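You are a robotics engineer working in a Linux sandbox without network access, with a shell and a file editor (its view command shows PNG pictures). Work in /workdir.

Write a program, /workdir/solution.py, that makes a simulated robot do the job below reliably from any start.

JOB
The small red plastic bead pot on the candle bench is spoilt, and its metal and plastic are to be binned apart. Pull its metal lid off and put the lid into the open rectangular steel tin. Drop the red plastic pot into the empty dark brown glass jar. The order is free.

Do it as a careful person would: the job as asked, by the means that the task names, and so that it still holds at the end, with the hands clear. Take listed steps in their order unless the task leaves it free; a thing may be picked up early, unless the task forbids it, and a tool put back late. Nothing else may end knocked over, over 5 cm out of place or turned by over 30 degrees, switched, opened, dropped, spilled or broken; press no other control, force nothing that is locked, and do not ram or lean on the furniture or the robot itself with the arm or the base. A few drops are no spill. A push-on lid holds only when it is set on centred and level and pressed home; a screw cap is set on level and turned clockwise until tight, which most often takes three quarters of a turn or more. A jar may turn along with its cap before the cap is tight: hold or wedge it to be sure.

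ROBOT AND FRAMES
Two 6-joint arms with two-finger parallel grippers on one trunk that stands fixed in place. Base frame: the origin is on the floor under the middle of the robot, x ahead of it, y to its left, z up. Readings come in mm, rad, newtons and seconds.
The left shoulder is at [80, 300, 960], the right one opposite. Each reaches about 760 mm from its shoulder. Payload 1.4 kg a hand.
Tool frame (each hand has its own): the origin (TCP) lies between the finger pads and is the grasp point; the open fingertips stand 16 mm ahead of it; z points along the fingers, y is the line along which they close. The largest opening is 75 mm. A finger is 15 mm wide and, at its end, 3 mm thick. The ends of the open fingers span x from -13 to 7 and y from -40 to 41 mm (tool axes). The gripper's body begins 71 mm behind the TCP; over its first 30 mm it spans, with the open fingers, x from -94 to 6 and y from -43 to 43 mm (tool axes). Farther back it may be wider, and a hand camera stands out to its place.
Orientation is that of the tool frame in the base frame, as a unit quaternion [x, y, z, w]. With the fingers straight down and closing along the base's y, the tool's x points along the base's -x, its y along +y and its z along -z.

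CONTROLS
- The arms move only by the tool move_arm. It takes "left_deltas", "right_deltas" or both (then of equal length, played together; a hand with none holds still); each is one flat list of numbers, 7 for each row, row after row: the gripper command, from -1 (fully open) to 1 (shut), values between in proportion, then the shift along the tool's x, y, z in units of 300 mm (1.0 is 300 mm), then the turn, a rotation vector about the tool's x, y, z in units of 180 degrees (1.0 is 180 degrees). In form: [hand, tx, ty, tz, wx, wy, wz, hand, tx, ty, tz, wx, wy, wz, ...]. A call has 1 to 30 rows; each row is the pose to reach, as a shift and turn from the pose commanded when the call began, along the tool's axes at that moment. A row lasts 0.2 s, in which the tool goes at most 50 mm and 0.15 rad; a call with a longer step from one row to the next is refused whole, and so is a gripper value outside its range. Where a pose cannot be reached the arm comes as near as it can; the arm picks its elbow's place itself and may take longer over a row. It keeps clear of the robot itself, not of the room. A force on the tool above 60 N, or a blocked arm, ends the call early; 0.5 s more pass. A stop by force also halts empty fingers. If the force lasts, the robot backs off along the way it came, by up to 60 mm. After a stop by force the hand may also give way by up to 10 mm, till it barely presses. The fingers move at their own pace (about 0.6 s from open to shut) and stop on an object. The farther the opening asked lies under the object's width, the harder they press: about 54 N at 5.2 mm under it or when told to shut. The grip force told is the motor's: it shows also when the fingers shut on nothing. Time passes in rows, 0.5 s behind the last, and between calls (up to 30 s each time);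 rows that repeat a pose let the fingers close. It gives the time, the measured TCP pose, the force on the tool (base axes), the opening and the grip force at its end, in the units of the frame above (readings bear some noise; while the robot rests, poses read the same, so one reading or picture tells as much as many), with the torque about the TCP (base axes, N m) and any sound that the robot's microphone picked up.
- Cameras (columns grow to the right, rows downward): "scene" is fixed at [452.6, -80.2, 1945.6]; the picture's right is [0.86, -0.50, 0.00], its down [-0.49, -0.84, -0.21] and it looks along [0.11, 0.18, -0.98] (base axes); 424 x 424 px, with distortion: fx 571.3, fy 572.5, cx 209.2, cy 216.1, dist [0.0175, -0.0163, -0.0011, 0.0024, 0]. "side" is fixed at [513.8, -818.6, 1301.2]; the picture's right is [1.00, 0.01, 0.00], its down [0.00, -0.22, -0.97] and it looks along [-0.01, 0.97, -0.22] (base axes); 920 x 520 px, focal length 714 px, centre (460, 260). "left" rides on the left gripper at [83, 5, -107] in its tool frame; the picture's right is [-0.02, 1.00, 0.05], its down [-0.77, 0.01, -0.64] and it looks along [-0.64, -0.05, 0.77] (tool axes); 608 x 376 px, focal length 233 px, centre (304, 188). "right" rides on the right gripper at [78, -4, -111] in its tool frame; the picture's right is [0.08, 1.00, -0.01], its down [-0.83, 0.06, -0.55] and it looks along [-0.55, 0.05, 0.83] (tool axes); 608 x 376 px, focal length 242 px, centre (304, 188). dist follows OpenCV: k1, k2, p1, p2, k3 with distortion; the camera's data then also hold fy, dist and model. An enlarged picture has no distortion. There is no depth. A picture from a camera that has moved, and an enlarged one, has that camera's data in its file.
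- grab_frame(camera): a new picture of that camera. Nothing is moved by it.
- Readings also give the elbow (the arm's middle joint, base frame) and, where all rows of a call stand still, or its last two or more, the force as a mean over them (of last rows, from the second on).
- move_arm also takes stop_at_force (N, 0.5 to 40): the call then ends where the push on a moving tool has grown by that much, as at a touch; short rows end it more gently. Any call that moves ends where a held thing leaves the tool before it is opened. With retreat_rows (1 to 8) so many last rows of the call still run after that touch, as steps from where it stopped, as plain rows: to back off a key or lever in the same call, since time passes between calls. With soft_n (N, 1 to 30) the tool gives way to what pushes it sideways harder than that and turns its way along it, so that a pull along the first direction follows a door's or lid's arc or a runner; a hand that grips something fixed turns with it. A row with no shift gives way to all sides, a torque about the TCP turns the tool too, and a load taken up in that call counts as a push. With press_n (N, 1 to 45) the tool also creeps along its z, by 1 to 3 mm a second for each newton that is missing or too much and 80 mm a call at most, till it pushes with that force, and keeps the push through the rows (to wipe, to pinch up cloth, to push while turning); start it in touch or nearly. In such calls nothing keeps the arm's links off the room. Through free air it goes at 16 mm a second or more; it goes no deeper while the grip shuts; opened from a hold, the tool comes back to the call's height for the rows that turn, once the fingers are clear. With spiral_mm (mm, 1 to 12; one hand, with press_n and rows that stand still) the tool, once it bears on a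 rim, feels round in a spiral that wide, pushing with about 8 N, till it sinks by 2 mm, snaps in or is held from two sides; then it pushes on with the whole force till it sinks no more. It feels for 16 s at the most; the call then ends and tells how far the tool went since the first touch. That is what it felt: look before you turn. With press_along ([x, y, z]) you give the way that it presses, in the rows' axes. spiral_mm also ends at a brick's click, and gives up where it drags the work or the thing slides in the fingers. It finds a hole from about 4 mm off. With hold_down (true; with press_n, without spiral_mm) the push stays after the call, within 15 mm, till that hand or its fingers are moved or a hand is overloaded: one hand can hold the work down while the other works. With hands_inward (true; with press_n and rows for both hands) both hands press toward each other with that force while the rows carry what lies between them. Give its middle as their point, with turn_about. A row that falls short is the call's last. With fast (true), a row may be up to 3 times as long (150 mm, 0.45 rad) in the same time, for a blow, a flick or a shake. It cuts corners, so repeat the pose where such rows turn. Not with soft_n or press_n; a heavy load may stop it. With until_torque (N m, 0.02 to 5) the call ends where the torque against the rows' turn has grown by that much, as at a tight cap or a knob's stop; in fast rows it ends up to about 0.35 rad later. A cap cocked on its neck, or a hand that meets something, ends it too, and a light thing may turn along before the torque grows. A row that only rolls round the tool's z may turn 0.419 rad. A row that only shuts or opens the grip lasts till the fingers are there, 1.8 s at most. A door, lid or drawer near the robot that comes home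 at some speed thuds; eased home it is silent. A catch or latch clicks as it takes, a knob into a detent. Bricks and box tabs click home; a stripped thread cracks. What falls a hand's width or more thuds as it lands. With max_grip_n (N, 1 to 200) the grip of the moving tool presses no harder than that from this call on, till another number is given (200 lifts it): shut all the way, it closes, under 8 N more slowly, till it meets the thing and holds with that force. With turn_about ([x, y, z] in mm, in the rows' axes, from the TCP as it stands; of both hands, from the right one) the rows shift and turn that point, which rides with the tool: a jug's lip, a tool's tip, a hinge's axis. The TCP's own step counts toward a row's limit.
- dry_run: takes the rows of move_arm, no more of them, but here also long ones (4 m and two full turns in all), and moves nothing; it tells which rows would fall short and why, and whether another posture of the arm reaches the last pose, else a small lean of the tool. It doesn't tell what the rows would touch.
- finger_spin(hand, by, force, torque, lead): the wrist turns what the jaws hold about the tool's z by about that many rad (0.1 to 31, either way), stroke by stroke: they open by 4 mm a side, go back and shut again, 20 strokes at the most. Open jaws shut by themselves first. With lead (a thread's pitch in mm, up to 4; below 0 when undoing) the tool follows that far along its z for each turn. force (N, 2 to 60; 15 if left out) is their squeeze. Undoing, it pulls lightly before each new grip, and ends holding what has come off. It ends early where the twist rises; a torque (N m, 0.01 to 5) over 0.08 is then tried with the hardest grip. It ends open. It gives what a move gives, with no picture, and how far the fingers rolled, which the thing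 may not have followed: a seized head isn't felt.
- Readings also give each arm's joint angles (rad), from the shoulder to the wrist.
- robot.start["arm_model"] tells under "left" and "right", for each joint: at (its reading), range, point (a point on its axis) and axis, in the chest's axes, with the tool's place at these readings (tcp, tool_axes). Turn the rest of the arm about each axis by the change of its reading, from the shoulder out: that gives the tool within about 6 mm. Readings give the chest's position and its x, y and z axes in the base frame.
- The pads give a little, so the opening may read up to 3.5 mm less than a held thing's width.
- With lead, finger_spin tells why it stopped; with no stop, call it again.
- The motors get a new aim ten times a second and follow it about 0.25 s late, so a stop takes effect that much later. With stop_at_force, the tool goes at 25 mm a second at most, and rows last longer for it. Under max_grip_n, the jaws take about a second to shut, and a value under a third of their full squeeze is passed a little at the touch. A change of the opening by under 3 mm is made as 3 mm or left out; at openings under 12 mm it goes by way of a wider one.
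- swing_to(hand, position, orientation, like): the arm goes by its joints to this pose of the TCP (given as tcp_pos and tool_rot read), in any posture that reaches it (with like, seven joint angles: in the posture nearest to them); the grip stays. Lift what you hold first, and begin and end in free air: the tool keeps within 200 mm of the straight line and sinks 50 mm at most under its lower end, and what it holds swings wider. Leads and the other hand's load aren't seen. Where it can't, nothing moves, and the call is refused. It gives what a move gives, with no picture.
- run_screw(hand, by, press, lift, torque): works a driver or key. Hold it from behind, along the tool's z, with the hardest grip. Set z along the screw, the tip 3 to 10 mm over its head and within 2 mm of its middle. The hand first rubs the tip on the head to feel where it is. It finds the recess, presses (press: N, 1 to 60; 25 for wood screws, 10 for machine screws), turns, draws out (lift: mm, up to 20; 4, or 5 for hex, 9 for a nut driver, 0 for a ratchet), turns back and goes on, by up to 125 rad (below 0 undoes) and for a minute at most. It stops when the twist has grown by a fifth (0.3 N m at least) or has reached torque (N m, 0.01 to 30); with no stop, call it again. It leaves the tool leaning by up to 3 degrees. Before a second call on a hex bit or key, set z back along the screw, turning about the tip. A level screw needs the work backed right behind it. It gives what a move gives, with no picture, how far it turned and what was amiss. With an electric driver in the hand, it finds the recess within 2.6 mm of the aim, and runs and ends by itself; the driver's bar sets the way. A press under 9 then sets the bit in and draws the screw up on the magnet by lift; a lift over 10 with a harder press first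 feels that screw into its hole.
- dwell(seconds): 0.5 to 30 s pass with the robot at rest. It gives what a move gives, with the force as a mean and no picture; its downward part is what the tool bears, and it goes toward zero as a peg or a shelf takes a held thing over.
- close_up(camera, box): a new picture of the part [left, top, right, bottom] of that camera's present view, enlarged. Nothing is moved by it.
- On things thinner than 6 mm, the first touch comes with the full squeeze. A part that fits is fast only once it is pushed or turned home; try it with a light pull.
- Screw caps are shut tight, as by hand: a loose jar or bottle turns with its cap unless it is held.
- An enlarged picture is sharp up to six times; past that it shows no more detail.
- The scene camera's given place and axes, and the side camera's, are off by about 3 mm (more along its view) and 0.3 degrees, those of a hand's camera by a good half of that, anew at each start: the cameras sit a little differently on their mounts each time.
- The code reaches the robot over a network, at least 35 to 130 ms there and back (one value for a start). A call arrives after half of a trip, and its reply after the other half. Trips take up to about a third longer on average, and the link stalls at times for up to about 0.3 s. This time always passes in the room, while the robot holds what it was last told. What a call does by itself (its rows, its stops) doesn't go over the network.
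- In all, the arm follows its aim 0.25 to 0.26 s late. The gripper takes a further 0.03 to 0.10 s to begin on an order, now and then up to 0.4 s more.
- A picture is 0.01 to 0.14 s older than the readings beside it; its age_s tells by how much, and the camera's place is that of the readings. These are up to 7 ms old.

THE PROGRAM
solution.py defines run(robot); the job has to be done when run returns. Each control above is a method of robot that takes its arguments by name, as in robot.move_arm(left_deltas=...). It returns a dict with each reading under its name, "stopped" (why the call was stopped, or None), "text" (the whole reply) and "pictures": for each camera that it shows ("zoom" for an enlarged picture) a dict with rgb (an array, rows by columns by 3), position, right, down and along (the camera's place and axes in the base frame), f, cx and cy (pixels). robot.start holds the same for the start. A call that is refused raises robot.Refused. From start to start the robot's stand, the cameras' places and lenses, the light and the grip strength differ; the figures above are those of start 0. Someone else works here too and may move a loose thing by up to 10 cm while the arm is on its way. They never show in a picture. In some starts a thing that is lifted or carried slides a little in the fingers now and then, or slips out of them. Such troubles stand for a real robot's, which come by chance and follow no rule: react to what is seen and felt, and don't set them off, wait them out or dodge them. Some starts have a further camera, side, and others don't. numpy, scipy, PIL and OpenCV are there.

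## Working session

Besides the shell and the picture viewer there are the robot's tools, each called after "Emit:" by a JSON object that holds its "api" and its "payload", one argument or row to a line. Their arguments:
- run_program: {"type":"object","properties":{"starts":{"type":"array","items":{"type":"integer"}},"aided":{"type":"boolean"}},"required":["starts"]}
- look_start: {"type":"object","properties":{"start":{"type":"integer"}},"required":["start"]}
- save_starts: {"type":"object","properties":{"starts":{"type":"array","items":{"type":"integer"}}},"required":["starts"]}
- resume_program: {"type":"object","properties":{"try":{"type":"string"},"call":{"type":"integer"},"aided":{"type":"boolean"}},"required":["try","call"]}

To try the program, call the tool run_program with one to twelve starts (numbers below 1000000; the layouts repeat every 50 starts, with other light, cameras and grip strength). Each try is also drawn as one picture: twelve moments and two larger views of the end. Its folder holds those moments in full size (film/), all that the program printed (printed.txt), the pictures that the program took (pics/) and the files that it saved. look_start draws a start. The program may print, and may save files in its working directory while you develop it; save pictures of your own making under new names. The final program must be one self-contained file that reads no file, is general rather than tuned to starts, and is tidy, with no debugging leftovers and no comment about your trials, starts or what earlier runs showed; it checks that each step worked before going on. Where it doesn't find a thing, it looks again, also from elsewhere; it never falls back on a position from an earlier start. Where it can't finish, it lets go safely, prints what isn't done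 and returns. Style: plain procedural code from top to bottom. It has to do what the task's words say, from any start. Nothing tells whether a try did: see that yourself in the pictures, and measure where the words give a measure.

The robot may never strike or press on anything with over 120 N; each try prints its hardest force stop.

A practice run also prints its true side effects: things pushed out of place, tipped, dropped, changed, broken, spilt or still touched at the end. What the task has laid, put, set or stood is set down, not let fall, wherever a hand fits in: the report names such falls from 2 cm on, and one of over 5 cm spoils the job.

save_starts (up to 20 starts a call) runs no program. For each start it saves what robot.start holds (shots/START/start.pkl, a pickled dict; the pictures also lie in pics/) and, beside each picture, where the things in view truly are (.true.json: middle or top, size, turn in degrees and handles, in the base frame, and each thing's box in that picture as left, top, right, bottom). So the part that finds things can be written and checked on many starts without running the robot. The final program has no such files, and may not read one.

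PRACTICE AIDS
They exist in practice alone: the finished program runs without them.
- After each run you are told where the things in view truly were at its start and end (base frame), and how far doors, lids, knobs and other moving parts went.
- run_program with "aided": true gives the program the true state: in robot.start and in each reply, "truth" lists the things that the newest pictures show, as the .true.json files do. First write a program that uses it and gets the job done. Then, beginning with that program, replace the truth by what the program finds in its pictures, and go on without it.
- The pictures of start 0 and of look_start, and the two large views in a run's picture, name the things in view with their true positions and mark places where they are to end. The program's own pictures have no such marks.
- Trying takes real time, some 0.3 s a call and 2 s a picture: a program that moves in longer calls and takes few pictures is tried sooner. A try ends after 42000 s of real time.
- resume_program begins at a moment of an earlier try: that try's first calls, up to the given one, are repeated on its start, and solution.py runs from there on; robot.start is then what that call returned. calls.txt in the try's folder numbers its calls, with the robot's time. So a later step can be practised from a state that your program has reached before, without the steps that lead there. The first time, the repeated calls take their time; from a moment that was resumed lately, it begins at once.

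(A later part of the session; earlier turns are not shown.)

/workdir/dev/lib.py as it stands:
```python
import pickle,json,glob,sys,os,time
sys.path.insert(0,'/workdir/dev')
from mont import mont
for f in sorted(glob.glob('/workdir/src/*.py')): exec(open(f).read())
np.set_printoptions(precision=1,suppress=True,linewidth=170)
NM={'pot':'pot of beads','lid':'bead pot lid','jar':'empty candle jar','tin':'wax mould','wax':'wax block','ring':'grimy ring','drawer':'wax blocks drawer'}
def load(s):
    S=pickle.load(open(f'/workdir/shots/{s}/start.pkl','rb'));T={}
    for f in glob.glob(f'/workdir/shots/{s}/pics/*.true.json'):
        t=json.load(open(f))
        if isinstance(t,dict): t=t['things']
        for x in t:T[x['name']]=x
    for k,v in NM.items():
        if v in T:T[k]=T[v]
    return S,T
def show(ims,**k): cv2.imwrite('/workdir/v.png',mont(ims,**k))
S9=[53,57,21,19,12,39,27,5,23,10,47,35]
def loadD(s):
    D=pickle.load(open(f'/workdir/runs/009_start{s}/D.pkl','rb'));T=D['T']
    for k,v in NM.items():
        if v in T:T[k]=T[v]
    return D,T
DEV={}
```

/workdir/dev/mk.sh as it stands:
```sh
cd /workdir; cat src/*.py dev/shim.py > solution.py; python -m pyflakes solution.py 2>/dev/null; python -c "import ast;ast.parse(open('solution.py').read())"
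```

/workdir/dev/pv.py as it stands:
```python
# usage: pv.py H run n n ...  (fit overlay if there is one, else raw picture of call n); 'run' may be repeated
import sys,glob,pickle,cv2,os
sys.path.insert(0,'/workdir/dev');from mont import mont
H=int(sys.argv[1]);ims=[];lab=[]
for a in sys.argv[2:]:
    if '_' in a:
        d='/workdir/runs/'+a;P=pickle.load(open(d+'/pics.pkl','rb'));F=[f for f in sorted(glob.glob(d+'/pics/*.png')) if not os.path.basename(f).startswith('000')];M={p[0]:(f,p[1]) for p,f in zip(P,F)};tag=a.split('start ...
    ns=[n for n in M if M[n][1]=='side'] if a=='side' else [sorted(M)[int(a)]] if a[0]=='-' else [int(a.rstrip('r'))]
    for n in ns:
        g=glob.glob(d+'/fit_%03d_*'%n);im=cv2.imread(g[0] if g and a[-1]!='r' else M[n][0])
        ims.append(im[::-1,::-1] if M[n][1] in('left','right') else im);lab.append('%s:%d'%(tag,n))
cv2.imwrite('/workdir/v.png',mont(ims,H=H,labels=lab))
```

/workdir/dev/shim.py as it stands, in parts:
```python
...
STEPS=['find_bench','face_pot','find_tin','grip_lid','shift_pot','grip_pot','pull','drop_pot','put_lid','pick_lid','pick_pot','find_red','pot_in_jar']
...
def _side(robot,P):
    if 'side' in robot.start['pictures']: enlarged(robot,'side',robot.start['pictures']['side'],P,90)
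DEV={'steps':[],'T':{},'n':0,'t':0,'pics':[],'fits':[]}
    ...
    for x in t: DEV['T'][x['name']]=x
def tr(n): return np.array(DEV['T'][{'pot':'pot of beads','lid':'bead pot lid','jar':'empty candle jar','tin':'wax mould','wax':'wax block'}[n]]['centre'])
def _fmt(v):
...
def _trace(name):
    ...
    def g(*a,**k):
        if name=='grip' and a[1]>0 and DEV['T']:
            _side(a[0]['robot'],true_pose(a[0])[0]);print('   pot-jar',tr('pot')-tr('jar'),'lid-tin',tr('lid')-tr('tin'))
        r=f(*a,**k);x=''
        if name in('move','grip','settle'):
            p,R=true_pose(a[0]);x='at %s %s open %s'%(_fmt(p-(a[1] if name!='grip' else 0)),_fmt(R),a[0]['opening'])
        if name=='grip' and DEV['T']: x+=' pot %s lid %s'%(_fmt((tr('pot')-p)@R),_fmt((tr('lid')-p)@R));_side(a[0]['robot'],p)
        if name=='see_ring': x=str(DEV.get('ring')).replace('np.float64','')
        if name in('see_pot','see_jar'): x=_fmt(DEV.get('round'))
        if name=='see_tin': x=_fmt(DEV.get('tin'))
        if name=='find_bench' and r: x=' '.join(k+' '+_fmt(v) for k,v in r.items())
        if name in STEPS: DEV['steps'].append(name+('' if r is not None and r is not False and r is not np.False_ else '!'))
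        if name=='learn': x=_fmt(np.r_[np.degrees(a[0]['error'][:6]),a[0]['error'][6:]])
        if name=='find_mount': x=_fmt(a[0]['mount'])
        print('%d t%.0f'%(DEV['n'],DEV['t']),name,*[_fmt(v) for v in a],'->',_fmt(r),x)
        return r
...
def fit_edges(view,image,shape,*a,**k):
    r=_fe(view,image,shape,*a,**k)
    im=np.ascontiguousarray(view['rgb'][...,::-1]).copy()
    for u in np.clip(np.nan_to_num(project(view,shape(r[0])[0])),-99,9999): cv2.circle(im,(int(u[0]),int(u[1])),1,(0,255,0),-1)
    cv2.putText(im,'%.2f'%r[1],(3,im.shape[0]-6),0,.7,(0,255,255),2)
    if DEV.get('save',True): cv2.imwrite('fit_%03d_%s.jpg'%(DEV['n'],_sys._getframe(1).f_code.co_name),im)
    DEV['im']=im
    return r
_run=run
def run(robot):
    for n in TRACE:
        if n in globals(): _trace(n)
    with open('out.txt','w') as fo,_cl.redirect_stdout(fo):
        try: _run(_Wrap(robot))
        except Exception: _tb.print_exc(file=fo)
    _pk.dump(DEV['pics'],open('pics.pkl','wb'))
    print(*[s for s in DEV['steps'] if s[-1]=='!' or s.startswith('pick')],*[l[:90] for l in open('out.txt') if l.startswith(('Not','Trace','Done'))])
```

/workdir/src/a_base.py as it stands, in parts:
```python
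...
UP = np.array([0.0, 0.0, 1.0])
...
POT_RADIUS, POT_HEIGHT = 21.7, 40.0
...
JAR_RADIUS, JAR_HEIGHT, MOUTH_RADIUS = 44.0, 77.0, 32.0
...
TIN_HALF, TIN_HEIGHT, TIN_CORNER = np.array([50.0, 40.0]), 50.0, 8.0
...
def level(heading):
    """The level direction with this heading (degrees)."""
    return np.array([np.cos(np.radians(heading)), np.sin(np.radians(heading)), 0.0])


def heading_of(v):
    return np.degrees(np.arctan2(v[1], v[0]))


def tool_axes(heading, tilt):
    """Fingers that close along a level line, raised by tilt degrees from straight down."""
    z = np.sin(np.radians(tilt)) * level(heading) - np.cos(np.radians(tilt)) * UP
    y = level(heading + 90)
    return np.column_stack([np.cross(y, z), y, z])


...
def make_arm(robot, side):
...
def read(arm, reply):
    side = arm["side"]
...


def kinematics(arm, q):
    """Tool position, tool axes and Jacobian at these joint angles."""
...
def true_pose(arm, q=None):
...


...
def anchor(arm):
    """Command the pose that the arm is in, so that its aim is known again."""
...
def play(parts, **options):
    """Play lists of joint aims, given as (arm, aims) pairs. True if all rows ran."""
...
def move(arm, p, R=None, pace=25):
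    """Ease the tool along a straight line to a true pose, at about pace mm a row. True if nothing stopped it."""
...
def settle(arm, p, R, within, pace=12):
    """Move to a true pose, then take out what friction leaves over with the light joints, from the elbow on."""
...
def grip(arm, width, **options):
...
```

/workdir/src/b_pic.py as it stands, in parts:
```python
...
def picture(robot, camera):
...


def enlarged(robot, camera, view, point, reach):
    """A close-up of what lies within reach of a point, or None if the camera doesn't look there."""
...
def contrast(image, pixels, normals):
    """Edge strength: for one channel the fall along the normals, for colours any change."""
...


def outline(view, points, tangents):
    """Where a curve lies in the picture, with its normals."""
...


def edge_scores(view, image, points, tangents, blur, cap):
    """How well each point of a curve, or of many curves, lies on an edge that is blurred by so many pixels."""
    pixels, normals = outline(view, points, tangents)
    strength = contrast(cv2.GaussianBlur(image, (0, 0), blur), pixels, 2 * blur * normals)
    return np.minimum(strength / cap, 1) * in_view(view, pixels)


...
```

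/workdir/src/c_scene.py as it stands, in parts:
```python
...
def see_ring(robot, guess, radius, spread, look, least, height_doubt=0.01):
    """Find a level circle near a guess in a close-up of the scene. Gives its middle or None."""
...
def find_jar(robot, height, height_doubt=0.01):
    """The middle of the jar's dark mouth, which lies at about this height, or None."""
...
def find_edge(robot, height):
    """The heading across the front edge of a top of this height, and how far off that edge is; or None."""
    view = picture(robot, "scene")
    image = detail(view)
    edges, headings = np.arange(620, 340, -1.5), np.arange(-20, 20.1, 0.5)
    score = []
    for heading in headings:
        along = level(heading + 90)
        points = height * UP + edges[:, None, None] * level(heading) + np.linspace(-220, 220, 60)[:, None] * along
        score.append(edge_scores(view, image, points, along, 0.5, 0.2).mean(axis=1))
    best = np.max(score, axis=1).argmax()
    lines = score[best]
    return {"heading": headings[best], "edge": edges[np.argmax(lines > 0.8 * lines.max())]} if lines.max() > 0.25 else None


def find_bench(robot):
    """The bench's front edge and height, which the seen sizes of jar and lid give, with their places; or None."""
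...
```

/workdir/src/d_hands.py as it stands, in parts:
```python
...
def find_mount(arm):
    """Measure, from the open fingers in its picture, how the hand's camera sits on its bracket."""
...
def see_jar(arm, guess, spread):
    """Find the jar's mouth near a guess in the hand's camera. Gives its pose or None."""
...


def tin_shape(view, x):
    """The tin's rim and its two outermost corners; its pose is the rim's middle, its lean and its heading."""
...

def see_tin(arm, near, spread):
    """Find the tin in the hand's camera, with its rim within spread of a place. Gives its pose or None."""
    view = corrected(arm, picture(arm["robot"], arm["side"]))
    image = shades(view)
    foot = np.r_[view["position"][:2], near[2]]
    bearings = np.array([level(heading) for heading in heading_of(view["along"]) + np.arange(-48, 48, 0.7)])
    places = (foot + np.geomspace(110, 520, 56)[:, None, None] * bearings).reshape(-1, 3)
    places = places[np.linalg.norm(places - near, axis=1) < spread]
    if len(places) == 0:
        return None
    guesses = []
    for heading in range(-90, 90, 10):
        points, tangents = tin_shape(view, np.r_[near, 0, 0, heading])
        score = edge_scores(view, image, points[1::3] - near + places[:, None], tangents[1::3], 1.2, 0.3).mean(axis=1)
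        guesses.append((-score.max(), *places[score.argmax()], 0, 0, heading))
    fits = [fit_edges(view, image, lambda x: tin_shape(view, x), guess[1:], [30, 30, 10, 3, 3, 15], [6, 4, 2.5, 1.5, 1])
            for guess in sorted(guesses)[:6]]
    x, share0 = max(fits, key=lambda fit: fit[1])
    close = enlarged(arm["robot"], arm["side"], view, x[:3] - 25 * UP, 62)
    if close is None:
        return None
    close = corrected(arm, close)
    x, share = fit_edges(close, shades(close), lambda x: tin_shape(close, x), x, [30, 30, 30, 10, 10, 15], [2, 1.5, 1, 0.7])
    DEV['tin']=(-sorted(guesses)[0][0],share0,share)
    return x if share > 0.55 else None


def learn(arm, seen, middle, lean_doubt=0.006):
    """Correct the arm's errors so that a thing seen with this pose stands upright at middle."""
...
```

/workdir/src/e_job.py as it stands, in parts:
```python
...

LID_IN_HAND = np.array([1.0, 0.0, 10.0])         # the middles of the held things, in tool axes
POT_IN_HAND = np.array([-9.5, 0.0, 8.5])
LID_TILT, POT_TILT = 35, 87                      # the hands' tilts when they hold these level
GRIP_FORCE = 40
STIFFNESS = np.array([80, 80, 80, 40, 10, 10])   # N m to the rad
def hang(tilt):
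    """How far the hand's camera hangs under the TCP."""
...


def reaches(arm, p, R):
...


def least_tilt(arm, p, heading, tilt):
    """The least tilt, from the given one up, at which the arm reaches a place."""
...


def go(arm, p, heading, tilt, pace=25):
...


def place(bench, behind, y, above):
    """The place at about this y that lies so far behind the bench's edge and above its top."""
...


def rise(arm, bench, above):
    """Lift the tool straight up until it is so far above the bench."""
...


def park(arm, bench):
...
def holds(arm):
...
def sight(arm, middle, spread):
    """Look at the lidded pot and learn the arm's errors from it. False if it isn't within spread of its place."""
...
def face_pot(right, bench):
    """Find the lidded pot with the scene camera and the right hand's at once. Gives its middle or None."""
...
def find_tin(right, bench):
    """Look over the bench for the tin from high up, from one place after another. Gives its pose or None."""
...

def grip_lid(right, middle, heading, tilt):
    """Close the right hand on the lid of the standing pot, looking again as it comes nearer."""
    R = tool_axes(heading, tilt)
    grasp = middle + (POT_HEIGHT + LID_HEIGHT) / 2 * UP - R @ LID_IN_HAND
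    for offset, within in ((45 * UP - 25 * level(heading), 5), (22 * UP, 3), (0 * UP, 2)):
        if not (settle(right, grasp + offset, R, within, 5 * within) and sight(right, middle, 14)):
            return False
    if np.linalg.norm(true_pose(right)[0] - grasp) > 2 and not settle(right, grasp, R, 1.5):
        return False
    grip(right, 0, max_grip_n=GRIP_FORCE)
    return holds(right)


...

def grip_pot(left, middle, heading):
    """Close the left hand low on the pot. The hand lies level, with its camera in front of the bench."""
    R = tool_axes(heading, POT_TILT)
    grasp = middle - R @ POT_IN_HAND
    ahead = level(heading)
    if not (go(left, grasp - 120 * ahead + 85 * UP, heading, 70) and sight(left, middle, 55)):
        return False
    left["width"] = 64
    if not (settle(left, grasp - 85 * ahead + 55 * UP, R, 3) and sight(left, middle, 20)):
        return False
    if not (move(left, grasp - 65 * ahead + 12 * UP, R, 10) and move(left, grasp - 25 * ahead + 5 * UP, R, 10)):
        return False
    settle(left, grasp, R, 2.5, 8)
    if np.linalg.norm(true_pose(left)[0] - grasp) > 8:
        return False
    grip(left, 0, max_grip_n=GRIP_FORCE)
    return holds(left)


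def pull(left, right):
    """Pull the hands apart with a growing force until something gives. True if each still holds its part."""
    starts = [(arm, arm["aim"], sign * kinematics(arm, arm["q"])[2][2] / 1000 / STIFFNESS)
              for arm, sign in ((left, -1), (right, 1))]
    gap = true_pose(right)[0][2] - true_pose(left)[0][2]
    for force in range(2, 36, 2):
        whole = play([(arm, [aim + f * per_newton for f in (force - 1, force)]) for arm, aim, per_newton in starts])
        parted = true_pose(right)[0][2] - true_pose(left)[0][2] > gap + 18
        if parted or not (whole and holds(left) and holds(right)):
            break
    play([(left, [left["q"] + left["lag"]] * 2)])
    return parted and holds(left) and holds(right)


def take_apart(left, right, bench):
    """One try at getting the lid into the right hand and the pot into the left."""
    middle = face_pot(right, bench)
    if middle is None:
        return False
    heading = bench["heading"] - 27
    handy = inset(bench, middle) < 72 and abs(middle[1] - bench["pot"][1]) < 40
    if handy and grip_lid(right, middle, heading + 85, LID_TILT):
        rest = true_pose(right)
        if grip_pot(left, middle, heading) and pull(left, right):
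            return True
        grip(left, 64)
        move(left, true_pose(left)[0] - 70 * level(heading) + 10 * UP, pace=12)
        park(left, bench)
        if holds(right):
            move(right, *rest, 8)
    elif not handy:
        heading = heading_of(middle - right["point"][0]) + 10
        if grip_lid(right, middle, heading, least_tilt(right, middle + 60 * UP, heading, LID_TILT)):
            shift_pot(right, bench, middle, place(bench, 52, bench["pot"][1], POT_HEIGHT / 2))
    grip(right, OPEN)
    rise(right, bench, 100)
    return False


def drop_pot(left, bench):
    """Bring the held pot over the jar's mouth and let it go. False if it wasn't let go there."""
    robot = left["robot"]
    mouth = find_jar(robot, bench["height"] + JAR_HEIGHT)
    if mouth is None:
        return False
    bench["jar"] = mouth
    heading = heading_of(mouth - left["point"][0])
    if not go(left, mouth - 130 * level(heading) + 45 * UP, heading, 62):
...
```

```bash
cd /workdir && python dev/t8.py | tail -12; grep -n "drop_pot\|see_ring.*redness\|see_ring.*21.00" runs/010_start5/out.txt runs/010_start23/out.txt | cut -c1-150 | head; cat dev/t7.py
```

```text
86 14 30 1 10 [3.1 2.6 2.7] [9.6 9.6 8.3] [16.8 12.7  6.4]
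high look 480 [(1070, 20, 2), (1070, 27, 0), (1070, 35, 0), (1100, 20, 14), (1100, 27, 0), (1100, 35, 0), (1130, 20, 26), (1130, 27, 10), (1130, 35, 0)]
high look 560 [(1070, 20, 48), (1070, 27, 15), (1070, 35, 0), (1100, 20, 57), (1100, 27, 55), (1100, 35, 8), (1130, 20, 68), (1130, 27, 65), (1130, 35, 19)]
[[ 30.   30.   36.   42.   48.   54.   56.   62. ]
 [ 34.   36.   42.   48.   52.   60.   60.   66. ]
 [ 30.   30.   32.   38.   42.   48.   48.   56. ]
 [ 52.   52.   60.   68.   80.   84.   86.   92. ]
 [ 32.   32.   40.   46.   50.   52.   54.   56. ]
 [-25.5 -20.3 -16.7  -6.5   8.7  13.9  15.7  15.8]
 [  0.    0.    0.    0.    0.    0.    0.    0. ]
 [  0.    0.    0.    0.    0.    0.    0.    0. ]
 [  0.    0.    0.    0.    2.3  16.6  17.3  17.4]]
runs/010_start5/out.txt:68:71 t59 see_ring . [ 740.4 -2.1 1101.4] 21.00 18 . 0.40 -> [ 751.1 -10.8 1101.4] (np.float32(0.59), (0.59))
runs/010_start5/out.txt:75:78 t64 see_ring . [ 729.6 6.4 1102.9] 21.00 18 . 0.40 -> [ 743.6 -1.9 1102.9] (np.float32(0.57), (0.59))
runs/010_start5/out.txt:77:79 t64 drop_pot left {} -> False 
runs/010_start5/out.txt:81:83 t64 drop_pot left {} -> False 
runs/010_start5/out.txt:85:87 t64 drop_pot left {} -> False 
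exec(open('dev/lib.py').read())
def over(v,pts,flip=True):
    im=np.ascontiguousarray(v['rgb'][...,::-1]).copy()
    for u in np.clip(project(v,pts),-99,9999): cv2.circle(im,(int(u[0]),int(u[1])),1,(0,255,0),-1)
    return im[::-1,::-1]
ims=[]
corrected=lambda a,v:v
for s in S9:
    D,T=loadD(s);zb=T['pot']['centre'][2]-20
    for n in('rpot','rtin0','rtin1','ljar0','ljar1'):
        v,z,a=D[n];a['robot']=0;picture=lambda *a:v;enlarged=lambda *a:z or v;t0=time.time()
        if n[0]=='r':
            c=np.r_[T['tin']['centre'][:2],zb+50,0,0,T['tin']['yaw']];x=see_tin(a,np.array([680,-260,zb+50.]) if n!='rtin1' else c[:3],260 if n!='rtin1' else 120);k='tin';sh=tin_shape
        else:
            c=np.r_[T['jar']['centre'][:2],zb+77,0,0];x=see_jar(a,c[:3],30);k='round';sh=jar_shape
        print(s,n,x if x is None else x-c,np.round(100*np.array(DEV[k])).astype(int),'%.1fs'%(time.time()-t0))
        if x is not None and n in('rtin0','ljar0') and len(ims)<6: ims.append(over(z,sh(z,x)[0]))
show(ims,W=1900)
```

```bash
cd /workdir && python - <<'E'
import re
s=open('src/e_job.py').read()
s=s.replace('LID_IN_HAND = np.array([1.0, 0.0, 10.0])','LID_IN_HAND = np.array([1.5, 0.0, 10.5])')
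a=s.index('def grip_pot');b=s.index('def take_apart')
s=s[:a]+'''def grip_pot(left, middle, heading):
    """Close the left hand low on the pot. The hand lies level, with its camera in front of the bench."""
    R = tool_axes(heading, POT_TILT)
    grasp = middle - R @ POT_IN_HAND
    ahead = level(heading)
    left["width"] = 64
    for back, above, tilt, spread in ((125, 85, 70, 55), (85, 78, 78, 12)):
        if not (go(left, grasp - back * ahead + above * UP, heading, tilt) and sight(left, middle, spread)):
            return False
    if not (move(left, grasp - 65 * ahead + 14 * UP, R, 12) and move(left, grasp - 25 * ahead + 5 * UP, R, 10)):
        return False
    if not settle(left, grasp, R, 2.5, 8):
        return False
    grip(left, 0, max_grip_n=GRIP_FORCE)
    return holds(left)


def pull(left, right):
    """Pull the hands apart with a growing force until something gives. True if they parted."""
    ramps = [(arm, [arm["aim"] + sign * force * kinematics(arm, arm["q"])[2][2] / 1000 / STIFFNESS for force in range(35)])
             for arm, sign in ((left, -1), (right, 1))]
    gap = true_pose(right)[0][2] - true_pose(left)[0][2]
    for force in range(2, 35, 2):
        whole = play([(arm, aims[force - 1:force + 1]) for arm, aims in ramps])
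        parted = true_pose(right)[0][2] - true_pose(left)[0][2] > gap + 18
        if parted or not (whole and holds(left) and holds(right)):
            break
    play([(arm, aims[force - 2::-2]) for arm, aims in (ramps[:1] if parted else ramps)])
    return parted


'''+s[b:]
s=s.replace('if grip_pot(left, middle, heading) and pull(left, right):','if grip_pot(left, middle, heading) and pull(left, right) and holds(left) and holds(right):')
s=s.replace('''    if handy and grip_lid(right, middle, heading + 85, LID_TILT):''','''    if handy and grip_lid(right, middle, heading + 85):''')
s=s.replace('''grip_lid(right, middle, heading, least_tilt(right, middle + 60 * UP, heading, LID_TILT))''','grip_lid(right, middle, heading)')
s=s.replace('''def grip_lid(right, middle, heading, tilt):''','def grip_lid(right, middle, heading):')
s=s.replace('''    R = tool_axes(heading, tilt)
    grasp = middle + (POT''','''    R = tool_axes(heading, least_tilt(right, middle + 70 * UP, heading, LID_TILT))
    grasp = middle + (POT''')
a=s.index('def drop_pot')
s=s[:a]+'''def drop_pot(left, right, bench):
    """Bring the held pot over the jar's mouth and let it go, while the right hand's camera watches the jar."""
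    robot = left["robot"]
    mouth = find_jar(robot, bench["height"] + JAR_HEIGHT)
    if mouth is None:
        return False
    bench["jar"] = mouth
    heading = heading_of(mouth - left["point"][0])
    if not go(left, mouth - 130 * level(heading) + 45 * UP, heading, 62):
        return False
    seen, watched = see_jar(left, mouth, 30), see_jar(right, mouth, 30)
    if seen is None or see_ring(robot, mouth, MOUTH_RADIUS, 3, darkness, 0.5) is None:
        return False
    learn(left, seen, mouth, 0.02)
    for tilt in range(68, 92, 2):
        R = tool_axes(heading, tilt)
        over = np.r_[(mouth - R @ POT_IN_HAND)[:2], bench["height"] + hang(tilt) + 58]
        if reaches(left, over + 5 * level(heading), R):
            break
    for _ in range(4):
        settle(left, over, R, 2.5, 20)
        p, axes = true_pose(left)
        middle = p + axes @ POT_IN_HAND
        top = middle + POT_HEIGHT / 2 * axes @ tool_axes(0, POT_TILT)[2]
        seen = see_ring(robot, top, POT_RADIUS - 0.7, 18, redness, 0.4)
        miss = (middle - mouth + (0 if seen is None else seen - top)) * [1, 1, 0]
        print('   miss', miss, tr('pot') - tr('jar') if DEV['T'] else '')
        if np.linalg.norm(miss) < 4:
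            break
        over = np.r_[(p - miss)[:2], over[2]]
    if watched is not None:
        now = see_jar(right, watched[:3], 12)
        if now is None or np.linalg.norm(now[:3] - watched[:3]) > 10:
            return False
    if np.linalg.norm(miss) > 12 or not holds(left):
        return False
    grip(left, 62)
    go(left, mouth - 130 * level(heading) + 60 * UP, heading, 62)
    return True


def tin_pose(right, tin):
    """The lowest place in the tin to which the fingers fit, with the hand's heading and tilt."""
    quarters = round((heading_of(tin[:3] - right["point"][0]) - tin[5]) / 90)
    heading, half = tin[5] + 90 * quarters, TIN_HALF[quarters % 2]
    for tilt in range(LID_TILT, 70, 2):
        sin, cos = np.sin(np.radians(tilt)), np.cos(np.radians(tilt))
        depth = min(33.5 * cos - 10 * sin, TIN_HEIGHT - hang(tilt) - 10)
        behind = max((depth * sin + 10) / cos, 18)
        for along in ((behind - 30) / 2, behind + 9 - half):
            p = tin[:3] + along * level(heading) - depth * UP
            if reaches(right, p, tool_axes(heading, tilt)):
                return p, heading, tilt
    return p, heading, tilt


def put_lid(right, bench):
    """Lower the held lid into the tin and let it go. False if it wasn't let go there."""
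    tin = bench["tin"]
    for back, above, spread in ((70, 75, 40), (0, 35, 15)):
        p, heading, tilt = tin_pose(right, tin)
        if not go(right, np.r_[p[:2], tin[2] + above] - back * level(heading), heading, tilt):
            return False
        tin = bench["tin"] = see_tin(right, tin[:3], spread, tin[5] + np.array([-8, 0, 8]))
        if tin is None:
            return False
    p, heading, tilt = tin_pose(right, tin)
    over = np.r_[p[:2], tin[2] + 22]
    settle(right, over, tool_axes(heading, least_tilt(right, over, heading, tilt)), 2.5)
    move(right, p + 7 * UP, tool_axes(heading, tilt), 6)
    move(right, p, tool_axes(heading, tilt), 3)
    inside = holds(right) and true_pose(right)[0][2] < p[2] + 8
    if inside:
        grip(right, right["opening"] + 5.5)
    rise(right, bench, 110)
    return inside


def run(robot):
    left, right = make_arm(robot, "left"), make_arm(robot, "right")
    bench = find_bench(robot)
    for arm in (left, right):
        find_mount(arm)
        move(arm, true_pose(arm)[0] + [-10, 0, 105])
        anchor(arm)
    bench = bench or find_bench(robot)
    if bench is None:
        print("Not done: the pot and the jar were not found.")
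        return
    face_pot(right, bench)
    bench["tin"] = find_tin(right, bench)
    if not any(take_apart(left, right, bench) for _ in range(5)):
        print("Not done: the lid is not off.")
        return
    rise(right, bench, 100)
    wait = place(bench, 70, bench["pot"][1] - 170, 100)
    go(right, wait, heading_of(bench["jar"] - wait) - 32, LID_TILT)
    p, R = true_pose(left)
    move(left, p + 25 * UP, pace=10)
    go(left, p + 110 * UP, heading_of(R[:, 2]), 65, 15)
    for _ in range(3):
        if not holds(left) or drop_pot(left, right, bench):
            break
        go(left, p + 110 * UP, heading_of(R[:, 2]), 65, 15)
    park(left, bench)
    picture(robot,"scene");enlarged(robot,"scene",robot.start["pictures"]["scene"],bench["jar"],60)
    for _ in range(3):
        if bench["tin"] is None:
            bench["tin"] = find_tin(right, bench)
        if not holds(right) or bench["tin"] is None or put_lid(right, bench):
            break
    picture(robot,"right")
    park(right, bench)
    picture(robot,"scene")
'''
open('src/e_job.py','w').write(s)

s=open('src/d_hands.py').read()
s=s.replace('def see_tin(arm, near, spread):','def see_tin(arm, near, spread, headings=range(-90, 90, 10)):')
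s=s.replace('''    places = places[np.linalg.norm(places - near, axis=1) < spread]
    if len(places) == 0:
        return None
''','''    places = np.vstack([near, places[np.linalg.norm(places - near, axis=1) < spread]])
''')
s=s.replace('for heading in range(-90, 90, 10):\n','for heading in headings:\n')
s=s.replace('''    DEV['tin']=(-sorted(guesses)[0][0],share0,share)
    return x if share > 0.55 else None''','''    DEV['tin']=(-sorted(guesses)[0][0],share0,share)
    return x if share > 0.65 and share0 > 0.5 else None''')
open('src/d_hands.py','w').write(s)

s=open('dev/shim.py').read()
s=s.replace("""'wax':'wax block'}[n]]['centre'])""","""'wax':'wax block'}[n]]['centre'])-DEV.get('off',0)""")
s=s.replace("""        if name in STEPS:""","""        if name=='find_bench' and r and DEV['T']: DEV['off']=tr('pot')-r['pot'];x+=' off '+_fmt(DEV['off'])
        if name in STEPS:""")
s=s.replace("""_side(a[0]['robot'],true_pose(a[0])[0]);print('   pot-jar',tr('pot')-tr('jar'),'lid-tin',tr('lid')-tr('tin'))""","""_side(a[0]['robot'],true_pose(a[0])[0]);print('   pot-jar',tr('pot')-tr('jar'),'lid-tin',tr('lid')-tr('tin') if 'wax mould' in DEV['T'] else '')""")
open('dev/shim.py','w').write(s)
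E
sh dev/mk.sh; python dev/pv.py 376 010_start12 17r 17 18
```

```text
(no output)
```

View /workdir/v.png

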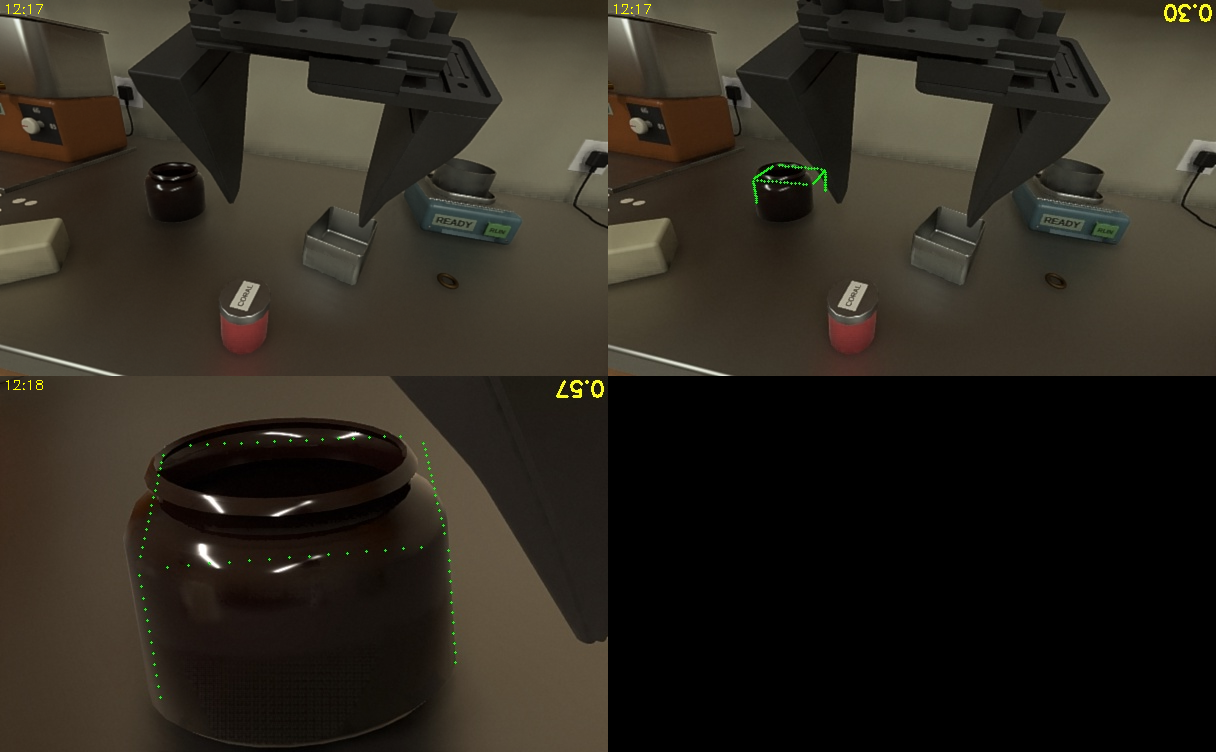

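```bash
cd /workdir && python - <<'E'
s=open('src/d_hands.py').read()
a=s.index('    guesses = []\n    for heading in headings');b=s.index('    x, share0 = max')
s=s[:a]+'''    poses, scores = [], []
    for heading in headings:
        points, tangents = tin_shape(view, np.r_[near, 0, 0, heading])
        scores += [*edge_scores(view, image, points[1::3] - near + places[:, None], tangents[1::3], 1.2, 0.2, 1).mean(axis=1)]
        poses += [[*place, 0, 0, heading] for place in places]
    poses, fits = np.array(poses)[np.argsort(scores)[::-1]], []
    while len(poses) and len(fits) < 10:
        fits.append(fit_edges(view, image, lambda x: tin_shape(view, x), poses[0], [30, 30, 10, 3, 3, 15], [6, 4, 2.5, 1.5, 1]))
        poses = poses[np.linalg.norm(poses - poses[0], axis=1) > min(28, spread / 2)]
'''+s[b:]
open('src/d_hands.py','w').write(s)
s=open('src/b_pic.py').read()
s=s.replace('''def edge_scores(view, image, points, tangents, blur, cap):
    """How well each point of a curve, or of many curves, lies on an edge that is blurred by so many pixels."""
    pixels, normals = outline(view, points, tangents)
    strength = contrast(cv2.GaussianBlur(image, (0, 0), blur), pixels, 2 * blur * normals)
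''','''def edge_scores(view, image, points, tangents, blur, cap, strict=False):
    """How well each point of a curve, or of many curves, lies on an edge that is blurred by so many pixels.

    With strict, edges that cross the curve don't count.
    """
    pixels, normals = outline(view, points, tangents)
    image = cv2.GaussianBlur(image, (0, 0), blur)
    strength = contrast(image, pixels, 2 * blur * normals)
    if strict:
        strength = np.maximum(strength - 2 * contrast(image, pixels, 2 * blur * normals[..., ::-1] * [-1, 1]), 0)
''')
open('src/b_pic.py','w').write(s)
s=open('dev/shim.py').read()
s=s.replace("_run=run\n","""_co=corrected
def corrected(arm,view):
    v=_co(arm,view);DEV.setdefault('views',{})[DEV['n']]={a:b for a,b in v.items() if a!='rgb'};return v
_run=run
""").replace("    _pk.dump(DEV['pics'],open('pics.pkl','wb'))","    _pk.dump(DEV['pics'],open('pics.pkl','wb'));_pk.dump(DEV.get('views'),open('views.pkl','wb'))")
open('dev/shim.py','w').write(s)
E
sed -i "s/for n in('rpot','rtin0','rtin1','ljar0','ljar1')/for n in('rpot','rtin0','rtin1')/" dev/t7.py; python dev/t7.py
```

```text
Traceback (most recent call last):
  File "/workdir/dev/t7.py", line 13, in <module>
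    c=np.r_[T['tin']['centre'][:2],zb+50,0,0,T['tin']['yaw']];x=see_tin(a,np.array([680,-260,zb+50.]) if n!='rtin1' else c[:3],260 if n!='rtin1' else 120);k='tin';sh=tin_shape
                                                                ~~~~~~~^^^^^^^^^^^^^^^^^^^^^^^^^^^^^^^^^^^^^^^^^^^^^^^^^^^^^^^^^^^^^^^^^^^^^^^^^^^^^^^^^^^
  File "<string>", line 137, in see_tin
NameError: name 'guesses' is not defined
```

```bash
cd /workdir && sed -i "s/DEV\['tin'\]=.*/DEV['tin']=(max(scores),int(np.argmax([f[1] for f in fits]))\/100,share0,share)/" src/d_hands.py && python dev/t7.py
```

```text
53 rpot None [63  6 66 57] 0.8s
53 rtin0 [ 3.2 -0.9 -3.9 -3.   0.8  1.5] [82  8 74 69] 1.1s
53 rtin1 [ 7.9 -5.3  0.1  0.5  1.4  0.7] [71  0 68 75] 0.7s
57 rpot None [79  4 55 55] 0.6s
57 rtin0 [-9.6 -4.4 -4.1  1.9  1.4 -4.4] [75  0 62 81] 1.0s
57 rtin1 None [47  1 52 57] 0.7s
21 rpot None [66  8 59 57] 0.7s
21 rtin0 [11.2 -0.4 -5.1  0.2  1.6  1.5] [68  5 75 76] 1.0s
21 rtin1 [ 6.3 -7.7 -1.8 -0.3  2.1  1.4] [62  1 62 70] 0.7s
19 rpot None [66  8 51 49] 0.7s
19 rtin0 [13.3 -1.  -1.4  0.6  1.2  0.4] [80  0 89 91] 0.9s
19 rtin1 [17.6 -6.1  4.  -0.1  1.3 91. ] [74  0 74 74] 0.7s
12 rpot [ -1.6 -10.6   0.4   1.1  -3.5  -2.3] [84  0 80 71] 0.6s
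12 rtin0 [ 5.5  3.1  0.  -0.1  1.  -1.1] [86  0 89 98] 1.0s
12 rtin1 [ 2.4  4.6 -1.5 -0.3  0.1 -0.3] [72  0 86 92] 0.6s
39 rpot None [70  5 49 49] 0.7s
39 rtin0 [16.4  1.7 -5.8  0.1 -2.7 -1.2] [79  0 76 70] 1.0s
39 rtin1 [ 4.2  6.8 -4.3 -0.5  0.5 -1.1] [49  0 75 79] 0.6s
27 rpot [17.8  3.5 -6.5 -0.3  2.2  3.4] [70  0 76 79] 0.7s
27 rtin0 [17.3  3.3 -7.   1.5  1.3  1.6] [70  0 84 76] 0.9s
27 rtin1 [ 7.5  2.7 -2.5  1.3  1.7 -0.1] [64  0 80 79] 0.6s
5 rpot [12.3 -5.8  7.7 -2.6  0.7 -1.6] [72  0 75 84] 0.8s
5 rtin0 [ 8.7  2.1 -1.3 -0.1  0.9 -2.5] [81  0 82 85] 1.0s
5 rtin1 [-0.   8.6 -1.   0.2  0.  -1.1] [75  0 79 85] 0.6s
23 rpot None [61  6 57 32] 0.7s
23 rtin0 [17.9  3.8 -9.7  2.7  2.2  4.6] [64  4 78 84] 1.0s
23 rtin1 [16.1  8.3  0.3 -0.7  5.8  0.9] [66  0 62 75] 0.6s
10 rpot [ 5.9 -3.7 -9.2  1.8  1.8  1.9] [60  0 75 72] 0.6s
10 rtin0 [17.8 -0.  -1.6  1.6  1.3 -1.4] [66  0 84 74] 1.0s
10 rtin1 [ 6.4  6.1  1.4 -1.   1.6 -1.7] [76  0 81 79] 0.6s
47 rpot None [54  5 60 64] 0.7s
47 rtin0 [ 9.7  0.4 -2.3  0.9  2.   0.3] [78  0 82 81] 0.9s
47 rtin1 [ 8.6 -1.5 -0.9  0.7  2.   1.3] [71  0 75 86] 0.6s
35 rpot None [67  1 61 51] 0.6s
35 rtin0 [ 6.3 -0.2 -3.3  1.5  1.4 -1.7] [82  0 91 96] 0.9s
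35 rtin1 [ 1.2  4.5 -0.7  1.4  0.5 -0.6] [83  0 82 90] 0.6s
```

```bash
cd /workdir && sh dev/mk.sh
```

```text
(no output)
```

Emit:
{"api": "run_program", "payload": {
  "starts": [5,12,23,0,39,53],
  "aided": true
}}

```text
start 5: the program ran to its end; ended at 111 s after 115 calls; force stops 0; side effects: mould was pushed out of place; bead jar/cap is still touched; mould is still touched; picture: runs/013_start5/film.png
truly, at the start (base frame, mm): pot of beads middle [554.0, -178.0, 918.0], turned -10.0 degrees; empty candle jar middle [741.0, -8.0, 937.0], turned -9.0 degrees; bead pot lid middle [554.0, -178.0, 944.0], turned -10.0 degrees; grimy ring middle [564.0, -481.0, 901.0], turned 47.0 degrees; wax mould middle [692.0, -280.0, 923.0], turned -9.0 degrees; wax block middle [631.0, 52.0, 921.0], turned -85.0 degrees; wicks drawer middle [686.0, 403.0, 683.0], slid to 0.0 (shut 0.0, open 400.0); wax blocks drawer middle [672.0, -134.0, 683.0], slid to 0.0 (shut 0.0, open 400.0); wax melter tap middle [759.0, 368.0, 1082.0], turned to 0.0 degrees (shut 0.0, open 90.0)
truly, at the end (base frame, mm): pot of beads middle [734.0, -3.0, 924.0], turned 2.0 degrees; empty candle jar middle [733.0, -1.0, 937.0], turned -7.0 degrees; wax mould middle [445.0, -335.0, 1012.0], turned 0.0 degrees; bead pot lid middle [444.0, -334.0, 1002.0], turned -67.0 degrees; grimy ring middle [564.0, -481.0, 901.0], turned 47.0 degrees; wax melter tap middle [759.0, 368.0, 1082.0], turned to 0.0 degrees (shut 0.0, open 90.0); wax block middle [631.0, 52.0, 921.0], turned -85.0 degrees; wicks drawer middle [686.0, 403.0, 683.0], slid to 0.0 (shut 0.0, open 400.0); ultrasonic cleaner start key middle [791.0, -545.0, 930.0], slid to -0.0 (shut 0.0, open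 2.0); wax melter middle [850.0, 394.0, 1033.0], turned -92.0 degrees
truly, parts that move: wicks drawer slides from 0 (shut) to 400 (open) mm: 0 at the start, 0 to 0 on the way, 0 at the end; wax blocks drawer slides from 0 (shut) to 400 (open) mm: 0 at the start, 0 to 0 on the way, 0 at the end; wax melter tap turns from 0 (shut) to 90 (open) degrees: 0 at the start, 0 to 0 on the way, 0 at the end; ultrasonic cleaner start key slides from 0 (shut) to 2 (open) mm: -0 at the start, -0 to -0 on the way, -0 at the end; wax melter temperature dial turns from 0 (shut) to 180 (open) degrees: 0 at the start, 0 to 0 on the way, 0 at the end; wax melter lid turns from 0 (shut) to 100 (open) degrees: -0 at the start, -0 to -0 on the way, -0 at the end
put_lid!

start 12: the program ran to its end; ended at 94 s after 104 calls; force stops 0; side effects: mould was pushed out of place; bead jar/cap is still touched; mould is still touched; picture: runs/013_start12/film.png
truly, at the start (base frame, mm): pot of beads middle [503.0, -225.0, 910.0], turned -8.0 degrees; empty candle jar middle [703.0, -53.0, 929.0], turned -19.0 degrees; bead pot lid middle [503.0, -225.0, 936.0], turned -8.0 degrees; wax block middle [545.0, 47.0, 912.0], turned -56.0 degrees; wax mould middle [640.0, -328.0, 915.0], turned -23.0 degrees; grimy ring middle [611.0, -478.0, 893.0], turned -8.0 degrees; wicks drawer middle [677.0, 348.0, 675.0], slid to 0.0 (shut 0.0, open 400.0); wax melter tap middle [747.0, 309.0, 1074.0], turned to 0.0 degrees (shut 0.0, open 90.0); wax blocks drawer middle [628.0, -186.0, 675.0], slid to 0.0 (shut 0.0, open 400.0); wax melter temperature dial middle [794.0, 273.0, 980.0], turned to 0.0 degrees (shut 0.0, open 180.0)
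truly, at the end (base frame, mm): pot of beads middle [689.0, -62.0, 916.0], turned 22.0 degrees; empty candle jar middle [702.0, -52.0, 929.0], turned -18.0 degrees; wax mould middle [379.0, -323.0, 998.0], turned 0.0 degrees; bead pot lid middle [390.0, -322.0, 991.0], turned -60.0 degrees; wax melter tap middle [747.0, 309.0, 1074.0], turned to 0.0 degrees (shut 0.0, open 90.0); grimy ring middle [611.0, -478.0, 893.0], turned -8.0 degrees; wax block middle [545.0, 47.0, 912.0], turned -56.0 degrees; wax melter temperature dial middle [794.0, 273.0, 980.0], turned to 0.0 degrees (shut 0.0, open 180.0); wicks drawer middle [677.0, 348.0, 675.0], slid to 0.0 (shut 0.0, open 400.0); wax melter middle [839.0, 329.0, 1025.0], turned -95.0 degrees; wax blocks drawer middle [628.0, -186.0, 675.0], slid to 0.0 (shut 0.0, open 400.0); ultrasonic cleaner start key middle [721.0, -604.0, 922.0], slid to -0.0 (shut 0.0, open 2.0)
truly, parts that move: wicks drawer slides from 0 (shut) to 400 (open) mm: 0 at the start, 0 to 0 on the way, 0 at the end; wax melter tap turns from 0 (shut) to 90 (open) degrees: 0 at the start, 0 to 0 on the way, 0 at the end; wax blocks drawer slides from 0 (shut) to 400 (open) mm: 0 at the start, 0 to 0 on the way, 0 at the end; wax melter temperature dial turns from 0 (shut) to 180 (open) degrees: 0 at the start, 0 to 0 on the way, 0 at the end; ultrasonic cleaner start key slides from 0 (shut) to 2 (open) mm: -0 at the start, -0 to -0 on the way, -0 at the end; wax melter lid turns from 0 (shut) to 100 (open) degrees: -0 at the start, -0 to -0 on the way, -0 at the end

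start 23: the program ran to its end; ended at 106 s after 132 calls; force stops 0; side effects: none; picture: runs/013_start23/film.png
truly, at the start (base frame, mm): pot of beads middle [573.0, -74.0, 929.0], turned 1.0 degrees; empty candle jar middle [730.0, 101.0, 948.0], turned -5.0 degrees; wax block middle [581.0, 260.0, 930.0], turned -129.0 degrees; bead pot lid middle [573.0, -74.0, 954.0], turned 1.0 degrees; grimy ring middle [713.0, -334.0, 912.0], turned 62.0 degrees; wax mould middle [727.0, -183.0, 934.0], turned 0.0 degrees; wicks drawer middle [661.0, 502.0, 694.0], slid to 0.0 (shut 0.0, open 400.0); wax melter temperature dial middle [788.0, 443.0, 999.0], turned to 0.0 degrees (shut 0.0, open 180.0); wax melter tap middle [737.0, 472.0, 1093.0], turned to 0.0 degrees (shut 0.0, open 90.0); wax blocks drawer middle [686.0, -34.0, 694.0], slid to 0.0 (shut 0.0, open 400.0)
truly, at the end (base frame, mm): pot of beads middle [733.0, 105.0, 937.0], turned -170.0 degrees; empty candle jar middle [726.0, 99.0, 948.0], turned -5.0 degrees; wax block middle [581.0, 260.0, 930.0], turned -129.0 degrees; grimy ring middle [713.0, -334.0, 912.0], turned 62.0 degrees; wax mould middle [728.0, -180.0, 934.0], turned 0.0 degrees; bead pot lid middle [736.0, -180.0, 918.0], turned -71.0 degrees; wax melter tap middle [737.0, 472.0, 1093.0], turned to 0.0 degrees (shut 0.0, open 90.0); wax melter temperature dial middle [788.0, 443.0, 999.0], turned to 0.0 degrees (shut 0.0, open 180.0); ultrasonic cleaner start key middle [836.0, -436.0, 941.0], slid to -0.0 (shut 0.0, open 2.0)
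truly, parts that move: wicks drawer slides from 0 (shut) to 400 (open) mm: 0 at the start, 0 to 0 on the way, 0 at the end; wax melter temperature dial turns from 0 (shut) to 180 (open) degrees: 0 at the start, 0 to 0 on the way, 0 at the end; wax melter tap turns from 0 (shut) to 90 (open) degrees: 0 at the start, 0 to 0 on the way, 0 at the end; wax blocks drawer slides from 0 (shut) to 400 (open) mm: 0 at the start, 0 to 0 on the way, 0 at the end; ultrasonic cleaner start key slides from 0 (shut) to 2 (open) mm: -0 at the start, -0 to -0 on the way, -0 at the end
grip_lid!

start 0: the program ran to its end; ended at 83 s after 94 calls; force stops 0; side effects: none; picture: runs/013_start0/film.png
truly, at the start (base frame, mm): pot of beads middle [568.0, -41.0, 920.0], turned -8.0 degrees; empty candle jar middle [729.0, 160.0, 938.0], turned -5.0 degrees; wax block middle [540.0, 300.0, 922.0], turned -21.0 degrees; grimy ring middle [691.0, -292.0, 902.0], turned 35.0 degrees; bead pot lid middle [568.0, -41.0, 945.0], turned -8.0 degrees; wax mould middle [729.0, -140.0, 925.0], turned -12.0 degrees; wicks drawer middle [623.0, 549.0, 684.0], slid to 0.0 (shut 0.0, open 400.0); wax melter temperature dial middle [753.0, 497.0, 990.0], turned to 0.0 degrees (shut 0.0, open 180.0); wax melter tap middle [700.0, 523.0, 1083.0], turned to 0.0 degrees (shut 0.0, open 90.0); scent oils drawer middle [730.0, -519.0, 684.0], slid to 0.0 (shut 0.0, open 400.0); wax blocks drawer middle [677.0, 15.0, 684.0], slid to 0.0 (shut 0.0, open 400.0)
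truly, at the end (base frame, mm): pot of beads middle [727.0, 147.0, 926.0], turned 20.0 degrees; empty candle jar middle [730.0, 157.0, 938.0], turned -5.0 degrees; wax block middle [540.0, 300.0, 922.0], turned -21.0 degrees; grimy ring middle [691.0, -292.0, 902.0], turned 35.0 degrees; wax mould middle [728.0, -138.0, 925.0], turned -13.0 degrees; bead pot lid middle [723.0, -133.0, 909.0], turned -82.0 degrees; wax melter tap middle [700.0, 523.0, 1083.0], turned to 0.0 degrees (shut 0.0, open 90.0); wax melter temperature dial middle [753.0, 497.0, 990.0], turned to 0.0 degrees (shut 0.0, open 180.0); ultrasonic cleaner start key middle [847.0, -378.0, 932.0], slid to -0.0 (shut 0.0, open 2.0); tarnished bangle middle [684.0, -676.0, 905.0], turned 6.0 degrees
truly, parts that move: wicks drawer slides from 0 (shut) to 400 (open) mm: 0 at the start, 0 to 0 on the way, 0 at the end; wax melter temperature dial turns from 0 (shut) to 180 (open) degrees: 0 at the start, 0 to 0 on the way, 0 at the end; wax melter tap turns from 0 (shut) to 90 (open) degrees: 0 at the start, 0 to 0 on the way, 0 at the end; scent oils drawer slides from 0 (shut) to 400 (open) mm: 0 at the start, 0 to 0 on the way, 0 at the end; wax blocks drawer slides from 0 (shut) to 400 (open) mm: 0 at the start, 0 to 0 on the way, 0 at the end; ultrasonic cleaner start key slides from 0 (shut) to 2 (open) mm: -0 at the start, -0 to -0 on the way, -0 at the end; wax melter lid turns from 0 (shut) to 100 (open) degrees: -0 at the start, -0 to -0 on the way, -0 at the end

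start 39: the program ran to its end; ended at 96 s after 103 calls; force stops 0; side effects: mould was pushed out of place; bead jar/cap is still touched; mould is still touched; picture: runs/013_start39/film.png
truly, at the start (base frame, mm): pot of beads middle [539.0, -211.0, 915.0], turned -6.0 degrees; empty candle jar middle [728.0, -65.0, 933.0], turned -10.0 degrees; bead pot lid middle [539.0, -211.0, 940.0], turned -6.0 degrees; grimy ring middle [532.0, -493.0, 897.0], turned 15.0 degrees; wax mould middle [674.0, -336.0, 920.0], turned -6.0 degrees; wax blocks drawer middle [664.0, -194.0, 679.0], slid to 0.0 (shut 0.0, open 400.0); wax block middle [685.0, 62.0, 916.0], turned -38.0 degrees; wicks drawer middle [729.0, 338.0, 679.0], slid to 0.0 (shut 0.0, open 400.0); wax melter tap middle [798.0, 297.0, 1078.0], turned to 0.0 degrees (shut 0.0, open 90.0)
truly, at the end (base frame, mm): pot of beads middle [718.0, -49.0, 921.0], turned -56.0 degrees; empty candle jar middle [726.0, -64.0, 933.0], turned -11.0 degrees; bead pot lid middle [429.0, -315.0, 1006.0], turned -57.0 degrees; wax mould middle [441.0, -314.0, 1006.0], turned 1.0 degrees; grimy ring middle [532.0, -493.0, 897.0], turned 15.0 degrees; wax melter tap middle [798.0, 297.0, 1078.0], turned to 0.0 degrees (shut 0.0, open 90.0); wax block middle [685.0, 62.0, 916.0], turned -38.0 degrees; wax melter temperature dial middle [844.0, 259.0, 985.0], turned to 0.0 degrees (shut 0.0, open 180.0); wicks drawer middle [729.0, 338.0, 679.0], slid to 0.0 (shut 0.0, open 400.0); wax blocks drawer middle [664.0, -194.0, 679.0], slid to 0.0 (shut 0.0, open 400.0); wax melter middle [891.0, 314.0, 1030.0], turned -97.0 degrees; ultrasonic cleaner start key middle [745.0, -615.0, 927.0],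 slid to -0.0 (shut 0.0, open 2.0)
truly, parts that move: wax blocks drawer slides from 0 (shut) to 400 (open) mm: 0 at the start, 0 to 0 on the way, 0 at the end; wicks drawer slides from 0 (shut) to 400 (open) mm: 0 at the start, 0 to 0 on the way, 0 at the end; wax melter tap turns from 0 (shut) to 90 (open) degrees: 0 at the start, 0 to 0 on the way, 0 at the end; ultrasonic cleaner start key slides from 0 (shut) to 2 (open) mm: -0 at the start, -0 to -0 on the way, -0 at the end; wax melter temperature dial turns from 0 (shut) to 180 (open) degrees: 0 at the start, 0 to 0 on the way, 0 at the end; wax melter lid turns from 0 (shut) to 100 (open) degrees: -0 at the start, -0 to -0 on the way, -0 at the end

start 53: the program ran to its end; ended at 89 s after 93 calls; force stops 0; side effects: none; picture: runs/013_start53/film.png
truly, at the start (base frame, mm): pot of beads middle [540.0, -160.0, 918.0], turned -7.0 degrees; empty candle jar middle [715.0, 6.0, 936.0], turned -16.0 degrees; bead pot lid middle [540.0, -160.0, 943.0], turned -7.0 degrees; wax block middle [574.0, 175.0, 920.0], turned -103.0 degrees; grimy ring middle [555.0, -456.0, 900.0], turned 44.0 degrees; wax mould middle [703.0, -282.0, 923.0], turned -1.0 degrees; wicks drawer middle [648.0, 417.0, 682.0], slid to 0.0 (shut 0.0, open 400.0); wax blocks drawer middle [655.0, -120.0, 682.0], slid to 0.0 (shut 0.0, open 400.0); wax melter tap middle [722.0, 385.0, 1081.0], turned to 0.0 degrees (shut 0.0, open 90.0); wax melter temperature dial middle [773.0, 354.0, 988.0], turned to 0.0 degrees (shut 0.0, open 180.0)
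truly, at the end (base frame, mm): pot of beads middle [710.0, 18.0, 926.0], turned 61.0 degrees; empty candle jar middle [709.0, 9.0, 936.0], turned -16.0 degrees; grimy ring middle [555.0, -456.0, 900.0], turned 44.0 degrees; wax block middle [574.0, 175.0, 920.0], turned -103.0 degrees; wax mould middle [704.0, -281.0, 923.0], turned -2.0 degrees; bead pot lid middle [707.0, -281.0, 907.0], turned -64.0 degrees; wax melter tap middle [722.0, 385.0, 1081.0], turned to 0.0 degrees (shut 0.0, open 90.0); wax melter temperature dial middle [773.0, 354.0, 988.0], turned to 0.0 degrees (shut 0.0, open 180.0); ultrasonic cleaner start key middle [791.0, -526.0, 930.0], slid to -0.0 (shut 0.0, open 2.0); wax melter middle [812.0, 414.0, 1033.0], turned -89.0 degrees
truly, parts that move: wicks drawer slides from 0 (shut) to 400 (open) mm: 0 at the start, 0 to 0 on the way, 0 at the end; wax blocks drawer slides from 0 (shut) to 400 (open) mm: 0 at the start, 0 to 0 on the way, 0 at the end; wax melter tap turns from 0 (shut) to 90 (open) degrees: 0 at the start, 0 to 0 on the way, 0 at the end; wax melter temperature dial turns from 0 (shut) to 180 (open) degrees: 0 at the start, 0 to 0 on the way, 0 at the end; ultrasonic cleaner start key slides from 0 (shut) to 2 (open) mm: -0 at the start, -0 to -0 on the way, -0 at the end
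```

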